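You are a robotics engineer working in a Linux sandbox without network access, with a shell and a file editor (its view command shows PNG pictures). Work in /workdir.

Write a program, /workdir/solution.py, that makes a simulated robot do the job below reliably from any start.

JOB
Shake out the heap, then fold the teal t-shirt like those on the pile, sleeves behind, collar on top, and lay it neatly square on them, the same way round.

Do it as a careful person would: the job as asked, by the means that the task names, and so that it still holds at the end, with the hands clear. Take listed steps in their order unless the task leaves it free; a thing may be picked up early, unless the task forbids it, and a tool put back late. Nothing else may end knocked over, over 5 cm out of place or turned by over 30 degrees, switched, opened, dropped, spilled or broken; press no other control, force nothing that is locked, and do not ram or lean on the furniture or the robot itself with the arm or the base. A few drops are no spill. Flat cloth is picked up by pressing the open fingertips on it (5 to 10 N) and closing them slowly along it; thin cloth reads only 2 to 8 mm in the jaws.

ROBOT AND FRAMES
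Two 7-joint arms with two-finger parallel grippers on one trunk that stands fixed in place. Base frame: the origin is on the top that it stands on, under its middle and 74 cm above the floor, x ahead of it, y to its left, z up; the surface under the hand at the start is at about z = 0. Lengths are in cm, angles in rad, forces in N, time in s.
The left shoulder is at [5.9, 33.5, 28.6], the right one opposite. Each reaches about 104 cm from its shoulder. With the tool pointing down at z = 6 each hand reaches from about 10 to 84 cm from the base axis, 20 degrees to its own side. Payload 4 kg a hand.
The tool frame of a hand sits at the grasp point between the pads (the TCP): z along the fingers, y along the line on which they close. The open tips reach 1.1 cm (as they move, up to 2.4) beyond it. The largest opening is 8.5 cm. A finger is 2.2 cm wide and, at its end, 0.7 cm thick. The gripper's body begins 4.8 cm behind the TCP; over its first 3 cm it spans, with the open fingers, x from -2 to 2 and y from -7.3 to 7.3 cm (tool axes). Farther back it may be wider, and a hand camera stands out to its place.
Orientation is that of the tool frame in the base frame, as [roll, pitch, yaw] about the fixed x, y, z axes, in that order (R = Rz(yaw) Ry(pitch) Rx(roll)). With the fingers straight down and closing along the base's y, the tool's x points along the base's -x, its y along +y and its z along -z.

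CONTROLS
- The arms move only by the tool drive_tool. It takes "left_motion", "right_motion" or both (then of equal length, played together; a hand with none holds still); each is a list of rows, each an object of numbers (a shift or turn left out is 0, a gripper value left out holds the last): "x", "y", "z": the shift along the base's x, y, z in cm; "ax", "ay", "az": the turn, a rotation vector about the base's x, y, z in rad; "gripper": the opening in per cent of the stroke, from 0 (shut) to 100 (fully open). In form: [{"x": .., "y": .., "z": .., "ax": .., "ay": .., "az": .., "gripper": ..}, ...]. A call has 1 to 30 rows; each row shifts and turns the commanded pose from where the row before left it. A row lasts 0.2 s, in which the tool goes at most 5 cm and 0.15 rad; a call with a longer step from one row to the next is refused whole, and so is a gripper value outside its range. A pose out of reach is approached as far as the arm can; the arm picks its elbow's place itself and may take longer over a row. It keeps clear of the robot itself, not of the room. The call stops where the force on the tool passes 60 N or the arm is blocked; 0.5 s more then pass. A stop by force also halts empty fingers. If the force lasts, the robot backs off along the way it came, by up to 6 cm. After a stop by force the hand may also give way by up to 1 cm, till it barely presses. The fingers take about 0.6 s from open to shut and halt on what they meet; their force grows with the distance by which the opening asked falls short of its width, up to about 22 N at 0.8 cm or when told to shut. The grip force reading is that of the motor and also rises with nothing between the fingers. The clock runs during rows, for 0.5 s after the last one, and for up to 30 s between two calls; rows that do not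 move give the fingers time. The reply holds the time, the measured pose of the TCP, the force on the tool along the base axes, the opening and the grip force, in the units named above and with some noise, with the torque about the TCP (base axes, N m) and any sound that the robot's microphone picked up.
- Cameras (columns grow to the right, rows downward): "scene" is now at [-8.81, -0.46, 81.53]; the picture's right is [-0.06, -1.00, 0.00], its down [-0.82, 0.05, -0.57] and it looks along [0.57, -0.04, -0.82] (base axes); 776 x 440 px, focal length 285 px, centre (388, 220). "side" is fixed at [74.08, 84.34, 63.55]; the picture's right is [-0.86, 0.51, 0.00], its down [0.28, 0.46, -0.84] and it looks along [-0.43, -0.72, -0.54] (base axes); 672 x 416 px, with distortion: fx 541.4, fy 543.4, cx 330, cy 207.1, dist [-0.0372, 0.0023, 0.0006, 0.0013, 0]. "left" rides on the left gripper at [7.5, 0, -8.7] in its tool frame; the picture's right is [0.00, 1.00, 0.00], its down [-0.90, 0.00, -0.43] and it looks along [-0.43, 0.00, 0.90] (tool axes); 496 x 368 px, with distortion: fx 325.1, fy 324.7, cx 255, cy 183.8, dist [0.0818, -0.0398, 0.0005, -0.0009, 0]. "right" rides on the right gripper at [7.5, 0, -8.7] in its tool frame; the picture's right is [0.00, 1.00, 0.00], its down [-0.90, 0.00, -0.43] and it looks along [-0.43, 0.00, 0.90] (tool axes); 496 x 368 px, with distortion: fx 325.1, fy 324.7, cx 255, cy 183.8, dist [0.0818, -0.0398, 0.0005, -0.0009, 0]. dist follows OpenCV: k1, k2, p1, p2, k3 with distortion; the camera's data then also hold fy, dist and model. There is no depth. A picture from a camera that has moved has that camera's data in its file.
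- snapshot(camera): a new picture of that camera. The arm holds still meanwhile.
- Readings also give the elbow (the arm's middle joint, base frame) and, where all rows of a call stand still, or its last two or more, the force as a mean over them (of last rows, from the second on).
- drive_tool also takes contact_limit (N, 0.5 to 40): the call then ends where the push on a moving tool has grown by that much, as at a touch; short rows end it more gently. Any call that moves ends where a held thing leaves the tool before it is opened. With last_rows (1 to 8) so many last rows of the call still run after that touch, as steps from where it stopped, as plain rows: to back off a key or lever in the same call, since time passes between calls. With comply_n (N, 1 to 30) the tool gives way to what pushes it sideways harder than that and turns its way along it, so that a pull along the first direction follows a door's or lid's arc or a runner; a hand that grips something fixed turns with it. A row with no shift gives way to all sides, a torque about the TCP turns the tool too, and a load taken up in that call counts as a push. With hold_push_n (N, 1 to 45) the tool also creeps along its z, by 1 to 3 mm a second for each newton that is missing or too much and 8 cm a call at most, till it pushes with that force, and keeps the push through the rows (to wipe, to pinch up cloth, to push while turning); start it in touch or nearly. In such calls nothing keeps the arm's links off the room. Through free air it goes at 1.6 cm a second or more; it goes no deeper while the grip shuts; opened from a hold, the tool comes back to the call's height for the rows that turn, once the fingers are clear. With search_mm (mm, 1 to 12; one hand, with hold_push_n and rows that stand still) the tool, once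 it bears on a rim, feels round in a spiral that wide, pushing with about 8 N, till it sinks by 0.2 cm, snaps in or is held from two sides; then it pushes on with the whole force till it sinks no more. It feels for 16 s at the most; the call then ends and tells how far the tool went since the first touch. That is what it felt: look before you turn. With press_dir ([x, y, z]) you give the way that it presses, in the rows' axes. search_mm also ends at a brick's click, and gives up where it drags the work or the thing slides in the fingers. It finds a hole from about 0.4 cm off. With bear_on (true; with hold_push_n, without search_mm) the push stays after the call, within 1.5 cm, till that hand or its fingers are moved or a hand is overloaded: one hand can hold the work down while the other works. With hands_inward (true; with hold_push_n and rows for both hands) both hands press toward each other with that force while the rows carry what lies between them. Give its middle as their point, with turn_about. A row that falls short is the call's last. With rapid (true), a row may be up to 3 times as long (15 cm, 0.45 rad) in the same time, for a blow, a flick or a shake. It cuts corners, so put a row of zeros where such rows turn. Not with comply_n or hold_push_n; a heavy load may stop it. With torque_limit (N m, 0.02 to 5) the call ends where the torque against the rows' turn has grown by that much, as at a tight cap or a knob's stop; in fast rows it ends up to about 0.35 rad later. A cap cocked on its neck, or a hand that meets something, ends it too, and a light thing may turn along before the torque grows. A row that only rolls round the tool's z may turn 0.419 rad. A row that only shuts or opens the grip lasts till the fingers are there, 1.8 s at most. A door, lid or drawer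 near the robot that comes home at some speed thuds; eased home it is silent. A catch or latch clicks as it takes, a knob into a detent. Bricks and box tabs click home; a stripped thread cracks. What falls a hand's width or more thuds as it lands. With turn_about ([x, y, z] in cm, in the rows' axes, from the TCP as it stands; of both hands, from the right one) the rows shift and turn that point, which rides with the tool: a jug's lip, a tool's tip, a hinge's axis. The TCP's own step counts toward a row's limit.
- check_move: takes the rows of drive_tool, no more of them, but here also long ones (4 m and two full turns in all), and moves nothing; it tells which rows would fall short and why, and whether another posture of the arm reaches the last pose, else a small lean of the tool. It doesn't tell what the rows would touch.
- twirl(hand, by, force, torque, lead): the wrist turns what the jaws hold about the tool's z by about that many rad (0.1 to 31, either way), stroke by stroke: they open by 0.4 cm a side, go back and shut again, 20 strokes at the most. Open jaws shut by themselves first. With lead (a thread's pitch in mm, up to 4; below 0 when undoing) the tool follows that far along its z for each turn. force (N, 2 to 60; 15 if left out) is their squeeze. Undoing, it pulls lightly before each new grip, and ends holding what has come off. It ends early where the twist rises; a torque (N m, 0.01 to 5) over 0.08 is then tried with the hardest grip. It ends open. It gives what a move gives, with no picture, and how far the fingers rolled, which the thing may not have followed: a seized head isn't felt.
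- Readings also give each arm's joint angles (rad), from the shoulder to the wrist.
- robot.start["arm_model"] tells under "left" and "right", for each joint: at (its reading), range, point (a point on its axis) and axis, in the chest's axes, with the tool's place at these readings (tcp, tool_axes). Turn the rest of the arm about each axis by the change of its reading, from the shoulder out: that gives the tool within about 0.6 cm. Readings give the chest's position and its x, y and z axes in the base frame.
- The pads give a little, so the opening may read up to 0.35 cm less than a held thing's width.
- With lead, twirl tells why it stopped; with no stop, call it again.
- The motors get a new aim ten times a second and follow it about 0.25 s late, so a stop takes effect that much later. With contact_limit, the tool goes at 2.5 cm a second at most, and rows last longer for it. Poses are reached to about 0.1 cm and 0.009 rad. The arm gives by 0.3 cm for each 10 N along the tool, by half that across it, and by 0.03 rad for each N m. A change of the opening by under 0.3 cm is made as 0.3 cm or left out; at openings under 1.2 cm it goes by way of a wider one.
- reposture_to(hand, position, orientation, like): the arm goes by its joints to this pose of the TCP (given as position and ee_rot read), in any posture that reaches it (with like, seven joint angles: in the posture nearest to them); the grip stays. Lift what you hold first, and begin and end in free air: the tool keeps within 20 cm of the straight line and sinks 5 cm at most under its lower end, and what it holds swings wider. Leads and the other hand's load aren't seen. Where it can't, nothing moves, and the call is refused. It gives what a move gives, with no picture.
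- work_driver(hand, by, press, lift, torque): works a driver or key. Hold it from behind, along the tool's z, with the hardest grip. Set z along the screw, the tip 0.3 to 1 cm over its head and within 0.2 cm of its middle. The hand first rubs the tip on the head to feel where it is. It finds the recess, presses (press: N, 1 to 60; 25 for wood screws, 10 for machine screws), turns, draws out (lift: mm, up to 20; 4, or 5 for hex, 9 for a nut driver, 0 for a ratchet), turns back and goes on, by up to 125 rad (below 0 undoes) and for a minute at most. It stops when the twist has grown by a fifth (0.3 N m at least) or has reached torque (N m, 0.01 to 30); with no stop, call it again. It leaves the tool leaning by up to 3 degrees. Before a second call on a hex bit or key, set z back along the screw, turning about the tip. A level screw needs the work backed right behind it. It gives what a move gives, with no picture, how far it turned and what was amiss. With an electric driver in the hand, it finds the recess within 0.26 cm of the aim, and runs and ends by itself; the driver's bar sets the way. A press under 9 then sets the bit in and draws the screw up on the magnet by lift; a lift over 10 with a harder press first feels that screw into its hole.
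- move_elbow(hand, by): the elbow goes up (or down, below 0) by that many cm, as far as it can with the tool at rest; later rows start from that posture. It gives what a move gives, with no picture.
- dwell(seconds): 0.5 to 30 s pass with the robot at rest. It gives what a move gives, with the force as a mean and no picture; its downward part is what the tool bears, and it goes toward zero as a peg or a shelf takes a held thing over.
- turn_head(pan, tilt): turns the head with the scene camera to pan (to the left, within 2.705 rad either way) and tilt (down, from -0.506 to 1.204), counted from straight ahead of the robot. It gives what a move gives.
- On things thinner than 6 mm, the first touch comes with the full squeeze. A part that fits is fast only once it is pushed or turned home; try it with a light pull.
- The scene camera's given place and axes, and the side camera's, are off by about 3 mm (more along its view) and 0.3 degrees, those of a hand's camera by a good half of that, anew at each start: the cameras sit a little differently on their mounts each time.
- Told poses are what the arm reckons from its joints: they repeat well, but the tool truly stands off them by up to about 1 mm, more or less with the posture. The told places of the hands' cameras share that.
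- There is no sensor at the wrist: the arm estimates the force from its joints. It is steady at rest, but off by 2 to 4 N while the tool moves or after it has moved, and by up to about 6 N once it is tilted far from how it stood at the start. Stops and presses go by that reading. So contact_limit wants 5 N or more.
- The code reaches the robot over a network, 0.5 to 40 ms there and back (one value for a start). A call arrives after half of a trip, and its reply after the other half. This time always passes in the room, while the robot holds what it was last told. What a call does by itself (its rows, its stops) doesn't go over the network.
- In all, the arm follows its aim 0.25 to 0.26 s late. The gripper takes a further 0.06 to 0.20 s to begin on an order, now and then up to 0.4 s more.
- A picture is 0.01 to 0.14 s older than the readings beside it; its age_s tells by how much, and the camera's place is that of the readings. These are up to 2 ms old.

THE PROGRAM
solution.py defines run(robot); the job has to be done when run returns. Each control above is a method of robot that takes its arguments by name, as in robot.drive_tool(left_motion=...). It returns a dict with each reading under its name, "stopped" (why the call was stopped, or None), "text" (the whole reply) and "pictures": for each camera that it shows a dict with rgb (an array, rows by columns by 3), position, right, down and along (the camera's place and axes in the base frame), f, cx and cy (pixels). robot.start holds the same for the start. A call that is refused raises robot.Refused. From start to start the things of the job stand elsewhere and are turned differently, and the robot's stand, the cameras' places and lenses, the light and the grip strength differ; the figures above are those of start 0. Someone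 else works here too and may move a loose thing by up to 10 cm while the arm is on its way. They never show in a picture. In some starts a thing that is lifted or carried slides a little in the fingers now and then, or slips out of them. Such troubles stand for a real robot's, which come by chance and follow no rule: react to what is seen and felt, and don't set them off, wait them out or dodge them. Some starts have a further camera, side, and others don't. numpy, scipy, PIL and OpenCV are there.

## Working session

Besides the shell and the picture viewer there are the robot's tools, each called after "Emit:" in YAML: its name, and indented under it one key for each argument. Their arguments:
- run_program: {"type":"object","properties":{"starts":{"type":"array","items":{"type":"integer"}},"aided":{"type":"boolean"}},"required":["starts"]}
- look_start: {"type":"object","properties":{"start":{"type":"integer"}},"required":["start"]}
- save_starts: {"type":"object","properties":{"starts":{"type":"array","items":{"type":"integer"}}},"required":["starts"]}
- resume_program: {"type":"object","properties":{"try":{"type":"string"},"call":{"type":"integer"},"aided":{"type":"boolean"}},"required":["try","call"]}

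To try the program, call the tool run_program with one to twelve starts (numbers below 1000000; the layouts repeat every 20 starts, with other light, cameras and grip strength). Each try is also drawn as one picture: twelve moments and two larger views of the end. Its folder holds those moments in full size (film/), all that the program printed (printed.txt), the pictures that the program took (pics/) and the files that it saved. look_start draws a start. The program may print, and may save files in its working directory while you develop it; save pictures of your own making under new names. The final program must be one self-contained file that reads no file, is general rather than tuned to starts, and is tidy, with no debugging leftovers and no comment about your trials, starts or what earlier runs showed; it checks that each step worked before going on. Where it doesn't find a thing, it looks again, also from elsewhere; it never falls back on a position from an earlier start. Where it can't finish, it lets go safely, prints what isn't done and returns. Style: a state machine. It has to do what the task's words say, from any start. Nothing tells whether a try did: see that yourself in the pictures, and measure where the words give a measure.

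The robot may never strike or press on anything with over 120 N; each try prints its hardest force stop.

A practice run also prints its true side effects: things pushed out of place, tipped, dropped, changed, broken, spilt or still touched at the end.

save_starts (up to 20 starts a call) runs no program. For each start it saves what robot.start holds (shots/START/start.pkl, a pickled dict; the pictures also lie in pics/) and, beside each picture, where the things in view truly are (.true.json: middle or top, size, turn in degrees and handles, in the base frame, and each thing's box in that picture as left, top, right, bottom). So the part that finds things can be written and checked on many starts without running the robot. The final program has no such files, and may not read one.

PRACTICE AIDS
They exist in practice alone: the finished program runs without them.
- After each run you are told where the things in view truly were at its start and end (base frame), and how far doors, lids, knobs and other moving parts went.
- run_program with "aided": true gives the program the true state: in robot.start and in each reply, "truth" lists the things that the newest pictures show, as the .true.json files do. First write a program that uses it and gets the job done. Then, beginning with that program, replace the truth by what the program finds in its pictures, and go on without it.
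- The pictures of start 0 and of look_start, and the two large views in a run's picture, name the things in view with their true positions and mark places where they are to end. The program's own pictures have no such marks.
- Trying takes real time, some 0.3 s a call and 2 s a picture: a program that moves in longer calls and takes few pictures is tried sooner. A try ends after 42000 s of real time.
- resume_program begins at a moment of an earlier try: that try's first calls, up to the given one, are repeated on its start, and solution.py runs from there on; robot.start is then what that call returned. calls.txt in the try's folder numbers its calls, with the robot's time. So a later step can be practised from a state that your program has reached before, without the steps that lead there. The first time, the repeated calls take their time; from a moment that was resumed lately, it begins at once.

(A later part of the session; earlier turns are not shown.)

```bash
        s.uv=np.r_[rim,[p for p in g if ins(p)>1.0]]; t=Delaunay(s.uv).simplices; s.t=np.array([k for k in t if ins(s.uv[k].mean(0))>0.05])
        e=np.unique(np.sort(np.r_[s.t[:,:2],s.t[:,1:],s.t[:,::2]],1),axis=0); D=np.linalg.norm(s.uv[:,None]-s.uv,axis=2)
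        b=np.argwhere(np.triu((D>3.2)&(D<3.7))); s.e=np.r_[e,b]; s.k=np.r_[np.ones(len(e)),np.full(len(b),0.004)]; s.l=D[s.e[:,0],s.e[:,1]]; s.D=D
        r=np.random.RandomState(seed); s.x=np.c_[s.uv-[0,23],np.full(len(s.uv),.3)]
        for i in range(4):
            a=r.rand()*6.28; n=np.array([np.cos(a),np.sin(a),0]); s.x-=np.r_[s.x.mean(0)[:2],0]; d=s.x@n-r.rand()*4; m=d>0; s.x[m]-=2*d[m,None]*n; s.x[m,2]+=.01
        s.x[:,:2]+=c[:2]-s.x[:,:2].mean(0); s.v=np.zeros_like(s.x); s.held={}; s.order=r.rand(len(s.x))*0; s.time=0
        import scipy.sparse as sp
        n=len(s.e); s.G=sp.csr_matrix((np.r_[np.ones(n),-np.ones(n)],(np.r_[np.arange(n),np.arange(n)],np.r_[s.e[:,0],s.e[:,1]]))); s.GT=s.G.T.tocsr()
    def step(s,tips0,tips1,floor):
        if not s.held and np.abs(s.v).max()<1: return
        N=100; dt=.2/N
        for i in range(N):
            s.v[:,2]-=981*dt; s.v*=0.992; p=s.x+s.v*dt
            for it in range(3):
                for h,(idx,off) in s.held.items(): p[idx]=tips0[h][0]+(tips1[h][0]-tips0[h][0])*(i+1)/N+off@tips1[h][1].T
                d=s.G@p; L=np.sqrt((d*d).sum(1))+1e-9; p-=s.GT@(d*(s.k*(L-s.l)/L*0.25)[:,None])
            fl=floor(p); pen=fl-p[:,2]; m=(pen>0)&(s.x[:,2]>fl-1); dxy=(p-s.x)[m,:2]; n=np.linalg.norm(dxy,axis=1)+1e-9
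            p[m,:2]-=dxy*np.minimum(1,0.9*pen[m]/n)[:,None]; p[m,2]=fl[m]
            s.v=(p-s.x)/dt; s.x=p
        s.time+=.2; s.order[s.x[:,2]>floor(s.x)+.7]=s.time
class R:
    class Refused(Exception): pass
    def __init__(s,i,seed):
        s.start=pickle.load(open(f'/workdir/shots/{i}/start.pkl','rb')); T=json.load(open(f'/workdir/shots/{i}/pics/000_scene.true.json'))['things']
        s.s=dict(s.start); s.arm={h:Arm(s.start['arm_model'][h],np.array(s.start['chest position'])) for h in('left','right')}
        s.c=Cloth(np.array(T[0]['centre']),seed); s.pc=np.array(T[1]['centre'][:2]); s.pa=np.radians(T[1]['yaw']+90); s.cams=s.start['pictures']; s.n=0
        s.table=np.array([[81,-7],[23,-63],[-65,26],[-7,82.]]) if i==6 else np.array([[83,10],[-5,-78],[-65,-18],[23,70.]])
        s.turn_head(0,1); s.ax=np.array([[np.cos(s.pa),np.sin(s.pa)],[-np.sin(s.pa),np.cos(s.pa)]])
    def floor(s,p):
        q=np.abs((p[:,:2]-s.pc)@s.ax.T); return np.where((q[:,0]<12.2)&(q[:,1]<10.7),5.2,0.3)
    def pose(s,h): return np.array(s.s[h+'_position']),Rot.from_euler('xyz',s.s[h+'_ee_rot']).as_matrix()
    def tips(s): return {h:(s.pose(h)[0]+2.4*s.pose(h)[1][:,2],s.pose(h)[1]) for h in('left','right')}
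    def drive_tool(s,left_motion=None,right_motion=None,rapid=False,contact_limit=None,hold_push_n=None,**k):
        M={h:m for h,m in(('left',left_motion),('right',right_motion)) if m}; n=len(next(iter(M.values()))); assert n<=30 and all(len(m)==n for m in M.values()); s.s['stopped']=None
        json.dumps(M)
        for i in range(n):
            t0=s.tips()
            for h,rows in M.items():
                r=rows[i]; p,Rm=s.pose(h); q=np.array(s.s[h+'_joint angles'])
                d=np.array([r.get(a,0) for a in 'xyz']); w=np.array([r.get('a'+a,0) for a in 'xyz'])
                assert np.linalg.norm(d)<=(15 if rapid else 5) and np.linalg.norm(w)<=(.45 if rapid else .15)
                p=p+d; Rm=rotv(w)@Rm
                if hold_push_n: p[2]=(s.floor(p[None])[0]+0.1)-2.4*Rm[2,2]
                q0=q.copy(); q0[2]=0; q,e=s.arm[h].ik(p,Rm,q,q0=q0)
                if e>0.02: print('IK short',s.n,h,p.round(1),round(e,2),q.round(2))
                s.s[h+'_position']=p.tolist(); s.s[h+'_ee_rot']=Rot.from_matrix(Rm).as_euler('xyz').tolist(); s.s[h+'_joint angles']=q.tolist(); s.s[h+'_elbow']=s.arm[h].fk(q)[2][3].tolist()
                if 'gripper' in r:
                    assert 0<=r['gripper']<=100
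                    if r['gripper']==0 and h not in s.c.held and s.s[h+'_grip_width']>0:
                        l=(s.c.x-(p+2.4*Rm[:,2]))@Rm; idx=np.where((np.abs(l[:,0])<1.6)&(np.abs(l[:,1])<2.2)&(np.abs(l[:,2])<2.5))[0]
                        s.s[h+'_grip_width']=0.4 if len(idx) else 0
                        if len(idx):
                            d=s.c.x[idx]-s.c.x.mean(0); far=l[idx,1]*np.sign(l[:,1].mean()); off=np.c_[l[idx,0],np.zeros(len(idx)),-(far.max()-far)*0.8-0.3]; s.c.held[h]=(idx,off)
                    elif r['gripper']>0: s.c.held.pop(h,None); s.s[h+'_grip_width']=r['gripper']*.085
            s.c.step(t0,s.tips(),s.floor); s.s['clock']+=.2
            if contact_limit and len(s.c.held)==2:
                a,b=[v[0] for v in s.c.held.values()]
                if (np.linalg.norm(s.c.x[a][:,None]-s.c.x[b],axis=2)-s.c.D[np.ix_(a,b)]).max()>1: s.s['stopped']='contact'; break
        for i in range(2): s.c.step(s.tips(),s.tips(),s.floor)
        s.s['clock']+=.5; s.n+=1; return dict(s.s)
    def snapshot(s,camera):
        c=dict(s.cams[camera]); s.n+=1
        if camera in('left','right'):
            p,Rm=s.pose(camera); c.update(position=p+Rm@[7.5,0,-8.7],right=Rm@[0,1,0],down=Rm@[-.902,0,-.432],along=Rm@[-.432,0,.902])
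        im=np.zeros_like(c['rgb']); im[:]=(150,60,50)
        def poly(P,col):
            u,v=vis.project(dict(c,dist=None) if len(P)>30 else c,P)
            if u.min()>-9e3: cv2.fillPoly(im,[(np.c_[u,v]*16).astype(np.int32)],col,shift=4)
        T=np.concatenate([np.linspace(a,b,10) for a,b in zip(s.table,np.roll(s.table,-1,0))]); T[:,0]=np.maximum(T[:,0],-20); T=np.c_[T,np.zeros(len(T))]
        u,v=vis.project(dict(c,dist=None),T); k=u>-9e3; cv2.fillConvexPoly(im,cv2.convexHull(np.c_[u,v][k].astype(np.int32)),(140,160,158))
        box=np.array([[1,1],[1,-1],[-1,-1],[-1,1.]]); W=lambda q,z:np.c_[s.pc+q@s.ax,np.full(len(q),z)]
        poly(W(box*[14.2,11.5],.8),(200,155,100))
        for z in np.arange(1,5,.5): poly(W(box*[12.2,10.7],z),(30,120,128))
        a=np.linspace(0,6.28,20); poly(W(np.c_[np.cos(a),np.sin(a)]*4-[3.4,0],4.6),(225,200,40))
        X=s.c.x[s.c.t]; U=s.c.uv[s.c.t]; nrm=np.cross(X[:,1]-X[:,0],X[:,2]-X[:,0]); sg=np.sign(np.cross(np.c_[U[:,1]-U[:,0],np.zeros(len(U))],np.c_[U[:,2]-U[:,0],np.zeros(len(U))])[:,2])
        front=(nrm*(c['position']-X[:,0])).sum(1)*sg<0; u,v=vis.project(c,X); ord_=np.argsort(X[:,:,2].mean(1).round(0)+1e-4*s.c.order[s.c.t].mean(1))
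        for k in ord_:
            if u[k].min()>-9e3: cv2.fillConvexPoly(im,(np.c_[u[k],v[k]]*16).astype(np.int32),(225,200,40) if front[k] and np.linalg.norm(U[k].mean(0)-[0,30])<4 else ((35,135,140) if front[k] else (28,115,122)),shift=4)
        c['rgb']=im; vis.save(f'pics/{s.n:03d}_{camera}.png',im); a=dict(s.s); a['pictures']={camera:c}
        K=lambda p:s.c.x[np.argmin(np.linalg.norm(s.c.uv-p,axis=1))].round(1).tolist()
        a['truth']=[dict(name='teal t-shirt',own_corners=[K(p) for p in([17,0],[-17,0],[27.5,33],[-27.5,33])],neck=K([0,44]),lies_open=0,top_z=0)]; return a
    def turn_head(s,pan,tilt):
        c=dict(s.cams['scene']); f=np.array([np.cos(pan),np.sin(pan),0]); z=np.array([0,0,1.])
        c.update(position=np.array([-9.1,0,81.2]),right=np.cross(f,z),along=f*np.cos(tilt)-z*np.sin(tilt),down=-f*np.sin(tilt)-z*np.cos(tilt)); s.cams=dict(s.cams,scene=c); s.n+=1; return dict(s.s)
    def dwell(s,seconds): return dict(s.s)
if __name__=='__main__':
    d=f'/workdir/runs/mock_{sys.argv[1]}_{sys.argv[2]}'; os.system(f'rm -rf {d}; mkdir -p {d}/pics'); os.chdir(d)
    runpy.run_path('/workdir/solution.py')['run'](R(int(sys.argv[1]),int(sys.argv[2])))
EOF
./mk.sh dev.py; export OMP_NUM_THREADS=1; time python3 mock.py 0 1 | head -20; grep -v -E '^  [0-9]+ ' runs/mock_0_1/log.txt | cut -c1-170 | head -70
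```

```text
IK short 33 left [13.4 11.3  3.2] 0.05 [ 1.23  0.5  -0.01  2.53  0.05  0.09 -0.68]
IK short 34 left [13.4 11.3  2.8] 0.05 [ 1.23  0.52 -0.01  2.53  0.05  0.07 -0.68]
IK short 34 left [13.4 11.3  2.8] 0.05 [ 1.23  0.52 -0.01  2.53  0.05  0.07 -0.68]
IK short 34 left [13.4 11.3  2.8] 0.05 [ 1.23  0.52 -0.01  2.53  0.05  0.07 -0.68]
IK short 34 left [13.4 11.3  2.8] 0.05 [ 1.23  0.52 -0.01  2.53  0.05  0.07 -0.69]
IK short 34 left [13.4 11.3  2.8] 0.05 [ 1.23  0.52 -0.01  2.53  0.06  0.07 -0.69]
IK short 34 left [13.4 11.3  2.8] 0.05 [ 1.23  0.52 -0.01  2.53  0.06  0.07 -0.69]
IK short 34 left [13.4 11.3  2.8] 0.05 [ 1.23  0.52 -0.01  2.53  0.06  0.07 -0.69]
IK short 34 left [13.4 11.3  2.8] 0.05 [ 1.23  0.52 -0.01  2.53  0.06  0.07 -0.69]
IK short 34 left [13.4 11.3  2.8] 0.05 [ 1.23  0.52 -0.01  2.53  0.06  0.07 -0.7 ]
IK short 34 left [13.4 11.3  2.8] 0.05 [ 1.23  0.52 -0.01  2.53  0.07  0.07 -0.7 ]
IK short 34 left [13.4 11.3  2.8] 0.05 [ 1.23  0.52 -0.01  2.53  0.07  0.07 -0.7 ]
IK short 43 left [18.7 35.  57.4] 0.02 [ 0.37 -0.47  0.05  1.3   0.2   2.04  1.88]
IK short 43 left [16.2 36.8 57.3] 0.05 [ 0.22 -0.51  0.05  1.32  0.19  2.04  2.08]
IK short 43 left [16.2 36.8 57.3] 0.03 [ 0.12 -0.51  0.04  1.32  0.16  2.04  2.16]
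IK short 43 left [16.2 36.8 57.3] 0.03 [ 0.05 -0.51  0.04  1.32  0.14  2.04  2.21]
IK short 121 right [ 26.2 -23.    5.6] 0.02 [ 0.44  0.4  -0.01  2.53  0.02  0.2   0.75]
IK short 121 right [ 26.2 -23.    3.6] 0.06 [ 0.45  0.48 -0.01  2.53  0.03  0.1   0.75]
IK short 122 right [ 26.2 -23.    2.8] 0.07 [ 0.45  0.52 -0.    2.53  0.03  0.06  0.75]
IK short 122 right [ 26.2 -23.    2.8] 0.07 [ 0.45  0.52 -0.    2.53  0.03  0.06  0.74]
VARIANT {}
STATE survey
  pile [29.4, 42.4] collar -45.5 [25.0, 22.2] top 4.1 emblem [-3.4, 0.1]
STATE inspect
  shirt area 376 long 32.9
STATE shake
STATE inspect
  shirt area 509 long 51.6
STATE stretch
  ease 0.8
  ease -7.8
  lay merit 1.5 [47.0, -11.0] 330.0
  lay merit 2.5 [33.0, 19.0] 105.0
STATE inspect
  shirt area 866 long 49.2
  fits ['c8.77 o0.60 e45', 'c9.46 o0.58 e35'] [36.1, 17.7] -124.0
  fits ['c1.18 o0.87 e6', 'c1.23 o0.87 e5', 'c1.42 o0.85 e6', 'c1.57 o0.84 e43'] [33.9, 20.3] -17.5
  ease -1.1
  ease 0.3
STATE spread
  lay merit -1.3 [37.0, 5.0] 220.0
STATE inspect
  shirt area 1343 long 52.2
  fits ['c3.99 o0.80 e10', 'c5.81 o0.74 e53'] [39.5, 5.7] -144.9
  fits ['c1.85 o0.88 e8', 'c1.89 o0.87 e9', 'c2.08 o0.86 e6', 'c2.14 o0.85 e7'] [39.9, 7.4] -142.7
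STATE shake
STATE inspect
  shirt area 534 long 51.5
STATE stretch
  ease -9.3
  ease -7.4
STATE shake
STATE inspect
  shirt area 333 long 50.5
STATE stretch
  ease -0.2
  ease -9.2
  lay merit 1.4 [47.0, -11.0] 330.0
  lay merit 2.4 [33.0, 19.0] 105.0
STATE inspect
  shirt area 1017 long 49.5
  fits ['c9.29 o0.62 e38', 'c10.28 o0.59 e35'] [35.3, 8.1] -29.9
  fits ['c1.18 o0.87 e8', 'c1.25 o0.87 e12', 'c1.25 o0.87 e11', 'c1.28 o0.87 e14'] [35.7, 13.2] -120.4
  ease 5.7
  ease -7.7
STATE spread
  lay merit -0.1 [37.0, 3.0] 220.0
STATE inspect
  shirt area 1359 long 50.7
  fits ['c3.66 o0.81 e13', 'c5.59 o0.75 e41'] [37.6, 5.7] -135.5
  fits ['c1.22 o0.90 e10', 'c1.27 o0.90 e8', 'c1.29 o0.91 e17', 'c1.31 o0.91 e18'] [39.2, 5.9] -137.1
  HELP: best fit is wrong; 1 good ones
  ease 5.0
  ease -4.4
STATE spread
  lay merit -0.1 [37.0, 3.0] 220.0
STATE inspect
  shirt area 1464 long 51.0
  fits ['c2.64 o0.86 e16', 'c4.80 o0.77 e41'] [39.1, 4.0] -138.4
  fits ['c0.41 o0.96 e4', 'c0.45 o0.95 e4', 'c0.51 o0.95 e4', 'c2.01 o0.87 e13'] [40.2, 4.7] -137.2
STATE shake
STATE inspect
  shirt area 537 long 51.6
STATE stretch
  ease -1.5
  ease -9.0
  lay merit 1.3 [47.0, -11.0] 330.0
  lay merit 2.4 [33.0, 19.0] 105.0
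STATE inspect
  shirt area 1005 long 49.3
real	1m1.659s
user	1m0.950s
sys	0m0.544s
```

```bash
cd /workdir && ls && wc -l src/* dev.py mock.py && cat src/a_geo.py
```

```text
dev.py
exp.py
kin.py
lib.py
mk.sh
mock.py
mock0.py
pics
runs
sh.py
shots
solution.py
src
start0
t1.py
t2.py
v
vis.py
  177 src/a_geo.py
  176 src/b_see.py
  192 src/c_shirt.py
  181 src/d_arms.py
  171 src/e_plan.py
  410 src/f_job.py
   83 dev.py
  100 mock.py
 1490 total
"""Shake out a crumpled t-shirt, fold it like those on the pile and lay it on them."""
import itertools

import cv2
import numpy as np
from scipy.optimize import minimize
from scipy.spatial.transform import Rotation

HANDS = ("left", "right")

# ---------------------------------------------------------------- geometry


def unit(v):
    v = np.asarray(v, float)
    return v / np.maximum(np.linalg.norm(v, axis=-1, keepdims=True), 1e-9)


def heading_of(v):
    v = np.asarray(v, float)
    return np.arctan2(v[..., 1], v[..., 0])


def direction(angle):
    return np.stack([np.cos(angle), np.sin(angle)], -1)


def left_of(v):
    v = np.asarray(v, float)
    return np.stack([-v[..., 1], v[..., 0]], -1)


def wrap(angle):
    return (angle + np.pi) % (2 * np.pi) - np.pi


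def turned(points, angle):
    points = np.asarray(points, float)
    return points * np.cos(angle) + left_of(points) * np.sin(angle)


def at_height(xy, z):
    xy = np.asarray(xy, float)
    return np.concatenate([xy, np.broadcast_to(z, xy.shape[:-1])[..., None]], -1)


def length(v):
    return np.linalg.norm(v, axis=-1)


# ---------------------------------------------------------------- arm model
# A hand's pose is [x, y, z, heading, lean_x, lean_y]: the place of the shut fingertips, with the
# tool pointing down and its camera towards the heading, then turned by the level rotation lean.

SHOULDER = {"left": np.array([6.0, 33.0, 28.6]), "right": np.array([6.0, -33.0, 28.6])}
UPPER_ARM, FOREARM, WRIST_TO_TIP, TCP_TO_TIP = 42.1, 31.4, 33.8, 2.4
CAMERA_ON_HAND, CAMERA_TILT = np.array([7.5, 0.0, -11.1]), 0.445
MAST = np.array([[0.0, 0, 3, 6.5], [2.0, 0, 9, 5.5]]
                + [[-3 - z / 12, 0, z, 4.5] for z in range(14, 71, 7)])


def poses(xy, z, heading=0.0, lean=(0.0, 0.0)):
    xy, lean = np.asarray(xy, float), np.asarray(lean, float)
    columns = np.broadcast_arrays(xy[..., 0], xy[..., 1], z, heading, lean[..., 0], lean[..., 1])
    return np.stack(columns, -1).astype(float)


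def shifted(pose, xy=(0.0, 0.0), z=0.0):
    return pose + poses(xy, z)


def lean_towards(xy, angle):
    """The lean that swings the fingers by angle towards the level direction xy."""
    return -left_of(unit(xy)) * np.asarray(angle)[..., None]


def pointing(lean):
    """Where the fingers point at a lean."""
    angle = length(lean)
    return at_height(left_of(unit(lean)) * np.sin(angle)[..., None], -np.cos(angle))


def tool_axes(pose):
    """Rotation matrices of the tool for poses (..., 6)."""
    flat = pose.reshape(-1, 6)
    c, s = np.cos(flat[:, 3]), np.sin(flat[:, 3])
    zero = np.zeros_like(c)
    down = np.stack([c, s, zero, s, -c, zero, zero, zero, zero - 1], -1).reshape(-1, 3, 3)
    lean = Rotation.from_rotvec(at_height(flat[:, 4:], 0.0)).as_matrix()
    return (lean @ down).reshape(pose.shape[:-1] + (3, 3))


def azimuth(hand, pose):
    return heading_of(pose[..., :2] - SHOULDER[hand][:2])


def elbow_for(hand, wrist):
    """The elbow's highest place for a place of the wrist."""
    shoulder = SHOULDER[hand]
    line = unit(wrist - shoulder)
    span = np.clip(length(wrist - shoulder), 12, UPPER_ARM + FOREARM - 0.1)[..., None]
    along = (span ** 2 + UPPER_ARM ** 2 - FOREARM ** 2) / (2 * span)
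    upward = unit(np.array([0, 0, 1.0]) - line * line[..., 2:])
    return shoulder + line * along + upward * np.sqrt(np.maximum(UPPER_ARM ** 2 - along ** 2, 0))


def reaching(hand, pose):
    """Poses in the air lean outward as far as their height and distance demand."""
    extra = np.linspace(0, 1.4, 21)
    leans = pose[..., None, 4:] + lean_towards(direction(azimuth(hand, pose))[..., None, :], extra)
    fingers = pointing(leans)
    wrist = pose[..., None, :3] - WRIST_TO_TIP * fingers
    straight = np.sum(unit(wrist - elbow_for(hand, wrist)) * fingers, -1)
    excess = np.maximum(length(wrist - SHOULDER[hand]) - 70.0, 30 * (np.cos(1.86) - straight))
    choice = np.where(pose[..., 2] > 5, np.maximum(excess, 0).argmin(-1), 0)
    lean = np.take_along_axis(leans, choice[..., None, None], -2)[..., 0, :]
    return np.concatenate([pose[..., :4], lean], -1)


def arm_spheres(hand, pose, elbow=None):
    """Spheres (..., n, 4) that cover an arm."""
    shoulder, tip, axes = SHOULDER[hand], pose[..., :3], tool_axes(pose)
    wrist = tip - WRIST_TO_TIP * axes[..., 2]
    elbow = elbow_for(hand, wrist) if elbow is None else elbow
    parts = [(np.broadcast_to(shoulder * [1, 1, f], tip.shape), 5.2) for f in (0.1, 0.4, 0.7, 1.0)]
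    parts += [(shoulder + (elbow - shoulder) * f, 5.2) for f in (0.17, 0.34, 0.5, 0.67, 0.84, 1.0)]
    parts += [(elbow + (wrist - elbow) * f, 4.8) for f in (0.2, 0.4, 0.6, 0.8, 1.0)]
    for x, z, radius in ((0, -27.5, 4.6), (0, -21.5, 4.4), (0, -15.5, 4.2), (0, -9.5, 4.0),
                         (0, -3.5, 2.2), (7.5, -12, 2.8), (5.0, -18.5, 3.6)):
        parts.append((tip + axes[..., 0] * x + axes[..., 2] * z, radius))
    return np.stack([at_height(centre, radius) for centre, radius in parts], -2)


def gap_between(a, b):
    a3, b3 = a[..., :3], b[..., :3]
    square = (np.sum(a3 ** 2, -1)[..., :, None] + np.sum(b3 ** 2, -1)[..., None, :]
              - 2 * a3 @ np.swapaxes(b3, -1, -2))
    return (np.sqrt(np.maximum(square, 0)) - a[..., :, None, 3] - b[..., None, :, 3]).min((-1, -2))


def ease(paths):
    """Least margin, in cm, to the limits of reach, joints and robot along paths {hand: (..., n, 6)}."""
    margins, bodies = [], []
    for hand, path in paths.items():
        axes = tool_axes(path)
        wrist = path[..., :3] - WRIST_TO_TIP * axes[..., 2]
        elbow = elbow_for(hand, wrist)
        span = length(wrist - SHOULDER[hand])
        fore = np.einsum("...i,...ij->...j", unit(wrist - elbow), axes)
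        bend, roll = np.arccos(np.clip(fore[..., 2], -1, 1)), heading_of(fore)
        body = arm_spheres(hand, path, elbow)
        bodies.append(body)
        margins += [span - 24.6, 2 * (72.5 - span), 25 * (2.03 - bend),
                    15 * (2.95 - np.abs(np.unwrap(roll, axis=-1))),
                    gap_between(body[..., 4:, :], MAST), gap_between(body[..., 15:, :], body[..., :4, :]) - 1]
    if len(bodies) == 2:
        margins.append(gap_between(*bodies) - 2)
    return np.min(np.broadcast_arrays(*margins), axis=(0, -1))


def both_hands(tracks, first):
    """The best way to run two tracks (..., 2, n, 6), the first with the hand first.

    A track's heading runs along the cloth, so each camera may face either way.
    Gives the margins and the paths by hand."""
    hands = (first, HANDS[first == "left"])
    base = [reaching(hand, tracks[..., i, :, :]) for i, hand in enumerate(hands)]
    best, chosen = -np.inf, dict(zip(hands, base))
    for flips in itertools.product((0.0, np.pi), repeat=2):
        paths = {hand: path + poses((0, 0), 0, flip) for hand, path, flip in zip(hands, base, flips)}
        margin = ease(paths)
        for hand, path in paths.items():
            margin = margin - 0.1 * np.abs(wrap(path[..., 3] - azimuth(hand, path))).max(-1)
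        better = np.asarray(margin > best)[..., None, None]
        chosen = {hand: np.where(better, paths[hand], chosen[hand]) for hand in hands}
        best = np.maximum(best, margin)
    return best, chosen
```

```bash
cd /workdir && cat src/b_see.py src/c_shirt.py
```

```text
# ---------------------------------------------------------------- seeing
# Pictures are laid flat onto a map of the table: index [i, j] is the place ORIGIN + CELL * (i, j).

CELL = 0.25
ORIGIN = np.array([-15.0, -75.0])
MAP_SHAPE = (440, 600)
PLACES = ORIGIN + CELL * np.moveaxis(np.indices(MAP_SHAPE), 0, -1)


def to_map(xy):
    return (np.asarray(xy, float) - ORIGIN) / CELL


def sample(layer, xy):
    index = np.clip(np.rint(to_map(xy)).astype(int), 0, np.array(MAP_SHAPE) - 1)
    return layer[index[..., 0], index[..., 1]]


def filled(polygon):
    mask = np.zeros(MAP_SHAPE, np.uint8)
    cv2.fillPoly(mask, [np.rint(to_map(polygon)[:, ::-1] * 16).astype(np.int32)], 1, shift=4)
    return mask > 0


def disc(radius):
    size = 2 * int(round(radius / CELL)) + 1
    return cv2.getStructuringElement(cv2.MORPH_ELLIPSE, (size, size))


def morph(mask, operation, radius):
    return cv2.morphologyEx(mask.astype(np.uint8), operation, disc(radius)) > 0


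def signed_distance(mask):
    """Distance in cm from the mask's edge, positive inside."""
    inside = mask.astype(np.uint8)
    distance = [cv2.distanceTransform(m, cv2.DIST_L2, 5) for m in (inside, 1 - inside)]
    return CELL * np.where(mask, distance[0] - 0.5, 0.5 - distance[1])


def blobs(mask, least_area):
    """The connected parts of a mask with their holes filled, largest first."""
    contours, _ = cv2.findContours(mask.astype(np.uint8), cv2.RETR_EXTERNAL, cv2.CHAIN_APPROX_NONE)
    parts = []
    for contour in sorted(contours, key=cv2.contourArea, reverse=True):
        if cv2.contourArea(contour) * CELL ** 2 >= least_area:
            parts.append(cv2.drawContours(np.zeros(mask.shape, np.uint8), [contour], 0, 1, -1) > 0)
    return parts


def outline(mask):
    contours, _ = cv2.findContours(mask.astype(np.uint8), cv2.RETR_EXTERNAL, cv2.CHAIN_APPROX_NONE)
    return ORIGIN + CELL * np.concatenate(contours)[:, 0, ::-1]


def hull(points):
    return cv2.convexHull(np.asarray(points, np.float32))[:, 0].astype(float)


def area(mask):
    return np.count_nonzero(mask) * CELL ** 2


def project(picture, xyz):
    """Column, row and depth of points in a picture."""
    offset = np.asarray(xyz, float) - picture["position"]
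    depth = offset @ np.asarray(picture["along"])
    ahead = np.maximum(depth, 1.0)
    x, y = offset @ np.asarray(picture["right"]) / ahead, offset @ np.asarray(picture["down"]) / ahead
    lost = depth < 1.0
    if picture.get("dist") is not None:
        k1, k2, p1, p2, k3 = picture["dist"]
        r2 = x * x + y * y
        lost = lost | (r2 > 1.4)
        gain = 1 + r2 * (k1 + r2 * (k2 + r2 * k3))
        x, y = (x * gain + 2 * p1 * x * y + p2 * (r2 + 2 * x * x),
                y * gain + p1 * (r2 + 2 * y * y) + 2 * p2 * x * y)
    column = picture["cx"] + picture["f"] * x
    row = picture["cy"] + picture.get("fy", picture["f"]) * y
    return np.where(lost, -1e3, column), np.where(lost, -1e3, row), depth


def unblocked(picture, spheres, on_hand):
    """The pixels of a picture that neither the spheres nor a hand camera's open fingers hide."""
    free = np.ones(picture["rgb"].shape[:2], np.uint8)
    pinhole = dict(picture, dist=None)
    for sphere in spheres:
        sight = sphere[:3] - picture["position"]
        across = unit(np.cross(sight, picture["right"]))
        turn = np.linspace(0, 2 * np.pi, 12, endpoint=False)[:, None]
        rim = sphere[:3] + 1.15 * sphere[3] * (np.cos(turn) * across
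                                               + np.sin(turn) * unit(np.cross(sight, across)))
        column, row, depth = project(pinhole, rim)
        if depth.min() > 8:
            cv2.fillConvexPoly(free, np.rint(np.c_[column, row]).astype(np.int32), 0)
    if on_hand:
        row, column = np.indices(free.shape)
        free[(row > picture["cy"] + 0.11 * picture["f"])
             & (np.abs(column - picture["cx"]) > 0.29 * picture["f"])] = 0
    free[:2] = free[-2:] = free[:, :2] = free[:, -2:] = 0
    return free


def without(picture, corners):
    """The picture with the convex body that has these corners blanked out."""
    column, row, _ = project(dict(picture, dist=None), corners)
    free = picture["free"].copy()
    cv2.fillConvexPoly(free, np.rint(hull(np.c_[column, row])).astype(np.int32), 0)
    return dict(picture, free=free)


def resample(picture, xyz):
    """Colours that a picture shows at the points xyz (rows, columns, 3), and where it shows any."""
    column, row, _ = (a.astype(np.float32) for a in project(picture, xyz))
    colour = cv2.remap(picture["rgb"], column, row, cv2.INTER_LINEAR)
    seen = cv2.remap(picture["free"], column, row, cv2.INTER_NEAREST) > 0
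    return cv2.GaussianBlur(colour.astype(np.float32), (0, 0), 0.7) + 1, seen


def is_teal(colour):
    r, g, b = np.moveaxis(colour, -1, 0)
    return (r < 0.62 * np.minimum(g, b)) & (g > 22) & (b < 1.4 * g) & (g < 1.3 * b)


def is_yellow(colour):
    r, g, b = np.moveaxis(colour, -1, 0)
    return (b < 0.55 * g) & (r > 0.8 * g) & (r < 1.3 * g) & (g > 60)


def is_wood(colour):
    r, g, b = np.moveaxis(colour, -1, 0)
    return (r > 1.08 * g) & (r < 1.6 * g) & (b < 0.85 * g)


class View:
    """Pictures laid flat at a height; the first picture that shows a place counts."""

    def __init__(self, pictures, height):
        self.colour = np.ones(MAP_SHAPE + (3,), np.float32)
        self.seen = np.zeros(MAP_SHAPE, bool)
        for picture in reversed(pictures):
            colour, seen = resample(picture, at_height(PLACES, height))
            self.colour[seen] = colour[seen]
            self.seen |= seen
        self.teal = is_teal(self.colour) & self.seen
        self.yellow = is_yellow(self.colour) & self.seen


def find_table(view):
    """The table top: the hull of the even grey that lies in front of the mast."""
    chroma = view.colour / view.colour[..., 1:2]
    near = view.seen & ~view.teal & (length(PLACES - [18, 0]) < 22)
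    tint, level = np.median(chroma[near], 0), np.median(view.colour[near][:, 1])
    grey = (view.seen & (np.abs(chroma - tint).max(-1) < 0.09)
            & (np.abs(np.log(view.colour[..., 1] / level)) < 0.55))
    parts = [p for p in blobs(morph(grey, cv2.MORPH_OPEN, 1.5), 100) if (p & near).any()]
    return filled(hull(np.concatenate([outline(p) for p in parts]))) if parts else None


def rectangle(mask):
    """Middle, angle and sizes of the rectangle that fits a mask, unmoved by small ears."""
    points = PLACES[mask]
    some = points[::5]

    def extent(cloud, angle):
        return np.percentile(turned(cloud, -angle), [2, 98], axis=0)

    angles = np.radians(np.arange(0, 90, 3.0))
    for step in (0.5, None):
        angle = min(angles, key=lambda a: np.prod(np.diff(extent(some, a), axis=0)))
        if step:
            angles = angle + np.radians(np.arange(-3, 3.1, step))
    low, high = extent(points, angle)
    return turned((low + high) / 2, angle), angle, (high - low) / 0.96


# ---------------------------------------------------------------- the shirt's pattern
# Pattern axes: u across the shirt, v from the hem to the neck. Face down, +u is the wearer's right.

HEM, CUFF = np.array([17.0, 0.0]), np.array([27.5, 33.0])
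HALF_PATTERN = np.array([HEM, [17.0, 26.5], [20.6, 25.2], CUFF, [16.3, 41.8], [6.5, 45.5], [2.5, 44.0]])
PATTERN = np.r_[HALF_PATTERN, HALF_PATTERN[::-1] * [-1, 1]]
MIDDLE = np.array([0.0, 23.0])
SHIRT_LENGTH = 45.5
CHEST_PRINT = np.array([0.0, 30.0])


def on_side(point, side):
    return np.asarray(point, float) * [side, 1]


class Frame:
    """Places of the pattern on the table; many at once where middle and neck have leading axes."""

    def __init__(self, middle, neck):
        self.middle, self.neck = np.asarray(middle, float), np.asarray(neck, float)

    def along(self, vectors):
        vectors = np.asarray(vectors, float)
        shape = self.neck.shape + (1,) * vectors.ndim
        return turned(vectors, self.neck.reshape(shape) - np.pi / 2)

    def to_table(self, points):
        points = np.asarray(points, float)
        shape = self.neck.shape + (1,) * (points.ndim - 1) + (2,)
        return self.middle.reshape(shape) + self.along(points - MIDDLE)

    def to_pattern(self, points):
        return turned(points - self.middle, np.pi / 2 - self.neck) + MIDDLE

    def tracks(self, local):
        """Poses given in pattern axes, on the table."""
        turn = self.neck.reshape(self.neck.shape + (1,) * (local.ndim - 1)) - np.pi / 2
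        return poses(self.to_table(local[..., :2]), local[..., 2], local[..., 3] + turn,
                     self.along(local[..., 4:]))


def mirrored(points, normal, offset):
    return points - 2 * (points @ normal - offset)[..., None] * normal


def folded_pattern(angle, offset):
    """The pattern about its middle, folded once: the part that stays and the flap."""
    normal, points = direction(angle), PATTERN - MIDDLE
    beyond = points @ normal - offset
    parts = ([], [])
    for i, j in zip(range(-1, len(points) - 1), range(len(points))):
        if (beyond[i] > 0) != (beyond[j] > 0):
            cut = points[i] + (points[j] - points[i]) * beyond[i] / (beyond[i] - beyond[j])
            parts[0].append(cut)
            parts[1].append(cut)
        parts[int(beyond[j] > 0)].append(points[j])
    return np.reshape(parts[0], (-1, 2)), mirrored(np.reshape(parts[1], (-1, 2)), normal, offset)


WINDOW, WINDOW_CELL, RAYS = 160, 0.5, 72


def drawn(polygons):
    """Polygons about the origin, drawn into a square window."""
    window = np.zeros((WINDOW, WINDOW), np.uint8)
    for polygon in polygons:
        if len(polygon) > 2:
            corners = (polygon[:, ::-1] / WINDOW_CELL + WINDOW // 2) * 64
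            cv2.fillPoly(window, [corners.astype(np.int32)], 1, shift=6)
    return window


def star(window):
    """A window's centroid, and how far the shape reaches from it along each ray."""
    moments = cv2.moments(window, True)
    centre = np.array([moments["m01"], moments["m10"]]) / moments["m00"]
    steps = np.arange(0, 80.0)
    rays = (centre + direction(np.arange(RAYS) * 2 * np.pi / RAYS)[:, None] * steps[:, None]).astype(np.float32)
    inside = cv2.remap(window, rays[..., 1], rays[..., 0], cv2.INTER_NEAREST)
    return (centre - WINDOW // 2) * WINDOW_CELL, (inside * steps).max(1) * WINDOW_CELL


class Fit:
    """The pattern, flat or folded once, as it fits an outline."""

    def __init__(self, values, cost, overlap):
        self.frame = Frame(values[:2], values[2] + np.pi / 2)
        self.fold = values[3:]
        self.cost, self.overlap = cost, overlap

    def beyond_fold(self, point):
        return (point - MIDDLE) @ direction(self.fold[0]) - self.fold[1]

    def layers(self):
        return [self.frame.to_table(part + MIDDLE) for part in folded_pattern(*self.fold)]

    def locate(self, point, vectors):
        """Where a point of the pattern lies, and how directions at it run."""
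        vectors = np.asarray(vectors, float)
        if self.beyond_fold(point) > 0:
            normal = direction(self.fold[0])
            point = mirrored(point - MIDDLE, normal, self.fold[1]) + MIDDLE
            vectors = mirrored(vectors, normal, 0.0)
        return self.frame.to_table(point), self.frame.along(vectors)

    def cover(self, point):
        """How deep a point of the pattern lies within the other layer."""
        other = self.layers()[int(self.beyond_fold(point) <= 0)]
        if len(other) < 3:
            return -np.inf
        place = self.locate(point, [0, 1])[0]
        return cv2.pointPolygonTest(other.astype(np.float32), tuple(map(float, place)), True)


class Matcher:
    """Fits the pattern to the shirt's outline."""

    NO_FOLD = (0.0, 99.0)

    def __init__(self):
        self.folds = [self.NO_FOLD]
        for angle in np.radians(np.arange(0, 360, 7.5)):
            reach = ((PATTERN - MIDDLE) @ direction(angle)).max()
            self.folds += [(angle, offset) for offset in np.arange(0, reach - 3, 2.0)]
        centres, stars = zip(*(star(drawn(folded_pattern(*fold))) for fold in self.folds))
        self.centres, self.stars = np.array(centres), np.array(stars)

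    def fit(self, mask, seen, flat):
        """Fits to a mask, the best first."""
        origin = PLACES[mask].mean(0)
        places = origin + WINDOW_CELL * (np.moveaxis(np.indices((WINDOW, WINDOW)), 0, -1) - WINDOW // 2)
        depth, known = sample(signed_distance(mask), places), sample(seen | mask, places)
        shape = (depth > -0.2).astype(np.uint8)
        weight = (known * np.minimum(0.5 + np.abs(depth), 3.0)).astype(np.float32)
        centre, reach = star(shape)
        count = 1 if flat else len(self.folds)
        misses = np.stack([np.abs(self.stars[:count] - np.roll(reach, -k)).mean(1) for k in range(RAYS)], 1)

        def model(values):
            fold = values[3:] if len(values) > 3 else self.NO_FOLD
            return drawn([turned(part, values[2]) + values[:2] for part in folded_pattern(*fold)])

        def cost(values):
            return float(np.vdot(weight, model(values) ^ shape)) * WINDOW_CELL ** 2 / 170

        seeds = []
        for index in np.argsort(misses, axis=None)[:400]:
            which, turn = divmod(index, RAYS)
            turn *= 2 * np.pi / RAYS
            seed = np.r_[centre - turned(self.centres[which], turn), turn, self.folds[which]]
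            if len(seeds) < (2 if flat else 10) and all(
                    max(abs(wrap(seed[2] - s[2])), abs(wrap(seed[3] - s[3]))) > 0.4 for s in seeds):
                seeds.append(seed)
        fits = []
        for seed in seeds:
            seed = seed[:3] if flat else seed
            simplex = np.r_[[seed], seed + np.diag([1.5, 1.5, 0.08, 0.1, 1.5][:len(seed)])]
            best = minimize(cost, seed, method="Nelder-Mead",
                            options=dict(initial_simplex=simplex, maxfev=220, xatol=0.01, fatol=0.002))
            ours, theirs = (model(best.x) > 0) & known, shape > 0
            values = np.r_[best.x[:2] + origin, best.x[2:], self.NO_FOLD if flat else ()]
            fits.append(Fit(values, best.fun, np.sum(ours & theirs) / np.sum(ours | theirs)))
        return sorted(fits, key=lambda fit: fit.cost)


def corner_near(rim, place, outward, radius):
    """The outline's outermost point in a direction near a place, or None where it has no corner."""
    near = rim[length(rim - place) < radius]
    if not len(near):
        return None
    out = near @ outward
    corner = near[out > out.max() - 0.25].mean(0)
    return corner if length(corner - place) < radius - 0.6 else None


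def tip_of(mask, towards):
    """The mask's outermost point in a direction, and the way that it points."""
    rim, points = outline(mask), PLACES[mask]
    out = rim @ towards
    near = rim[(out > out.max() - 0.4) & (length(rim - rim[out.argmax()]) < 3)]
    tip = near.mean(0)
    return tip, unit(tip - points[length(points - tip) < 5].mean(0))


def longest_way(mask):
    """The direction and length of a mask's longest chord."""
    corners = hull(outline(mask))
    chords = (corners[:, None] - corners).reshape(-1, 2)
    chord = chords[length(chords).argmax()]
    return unit(chord), length(chord)
```

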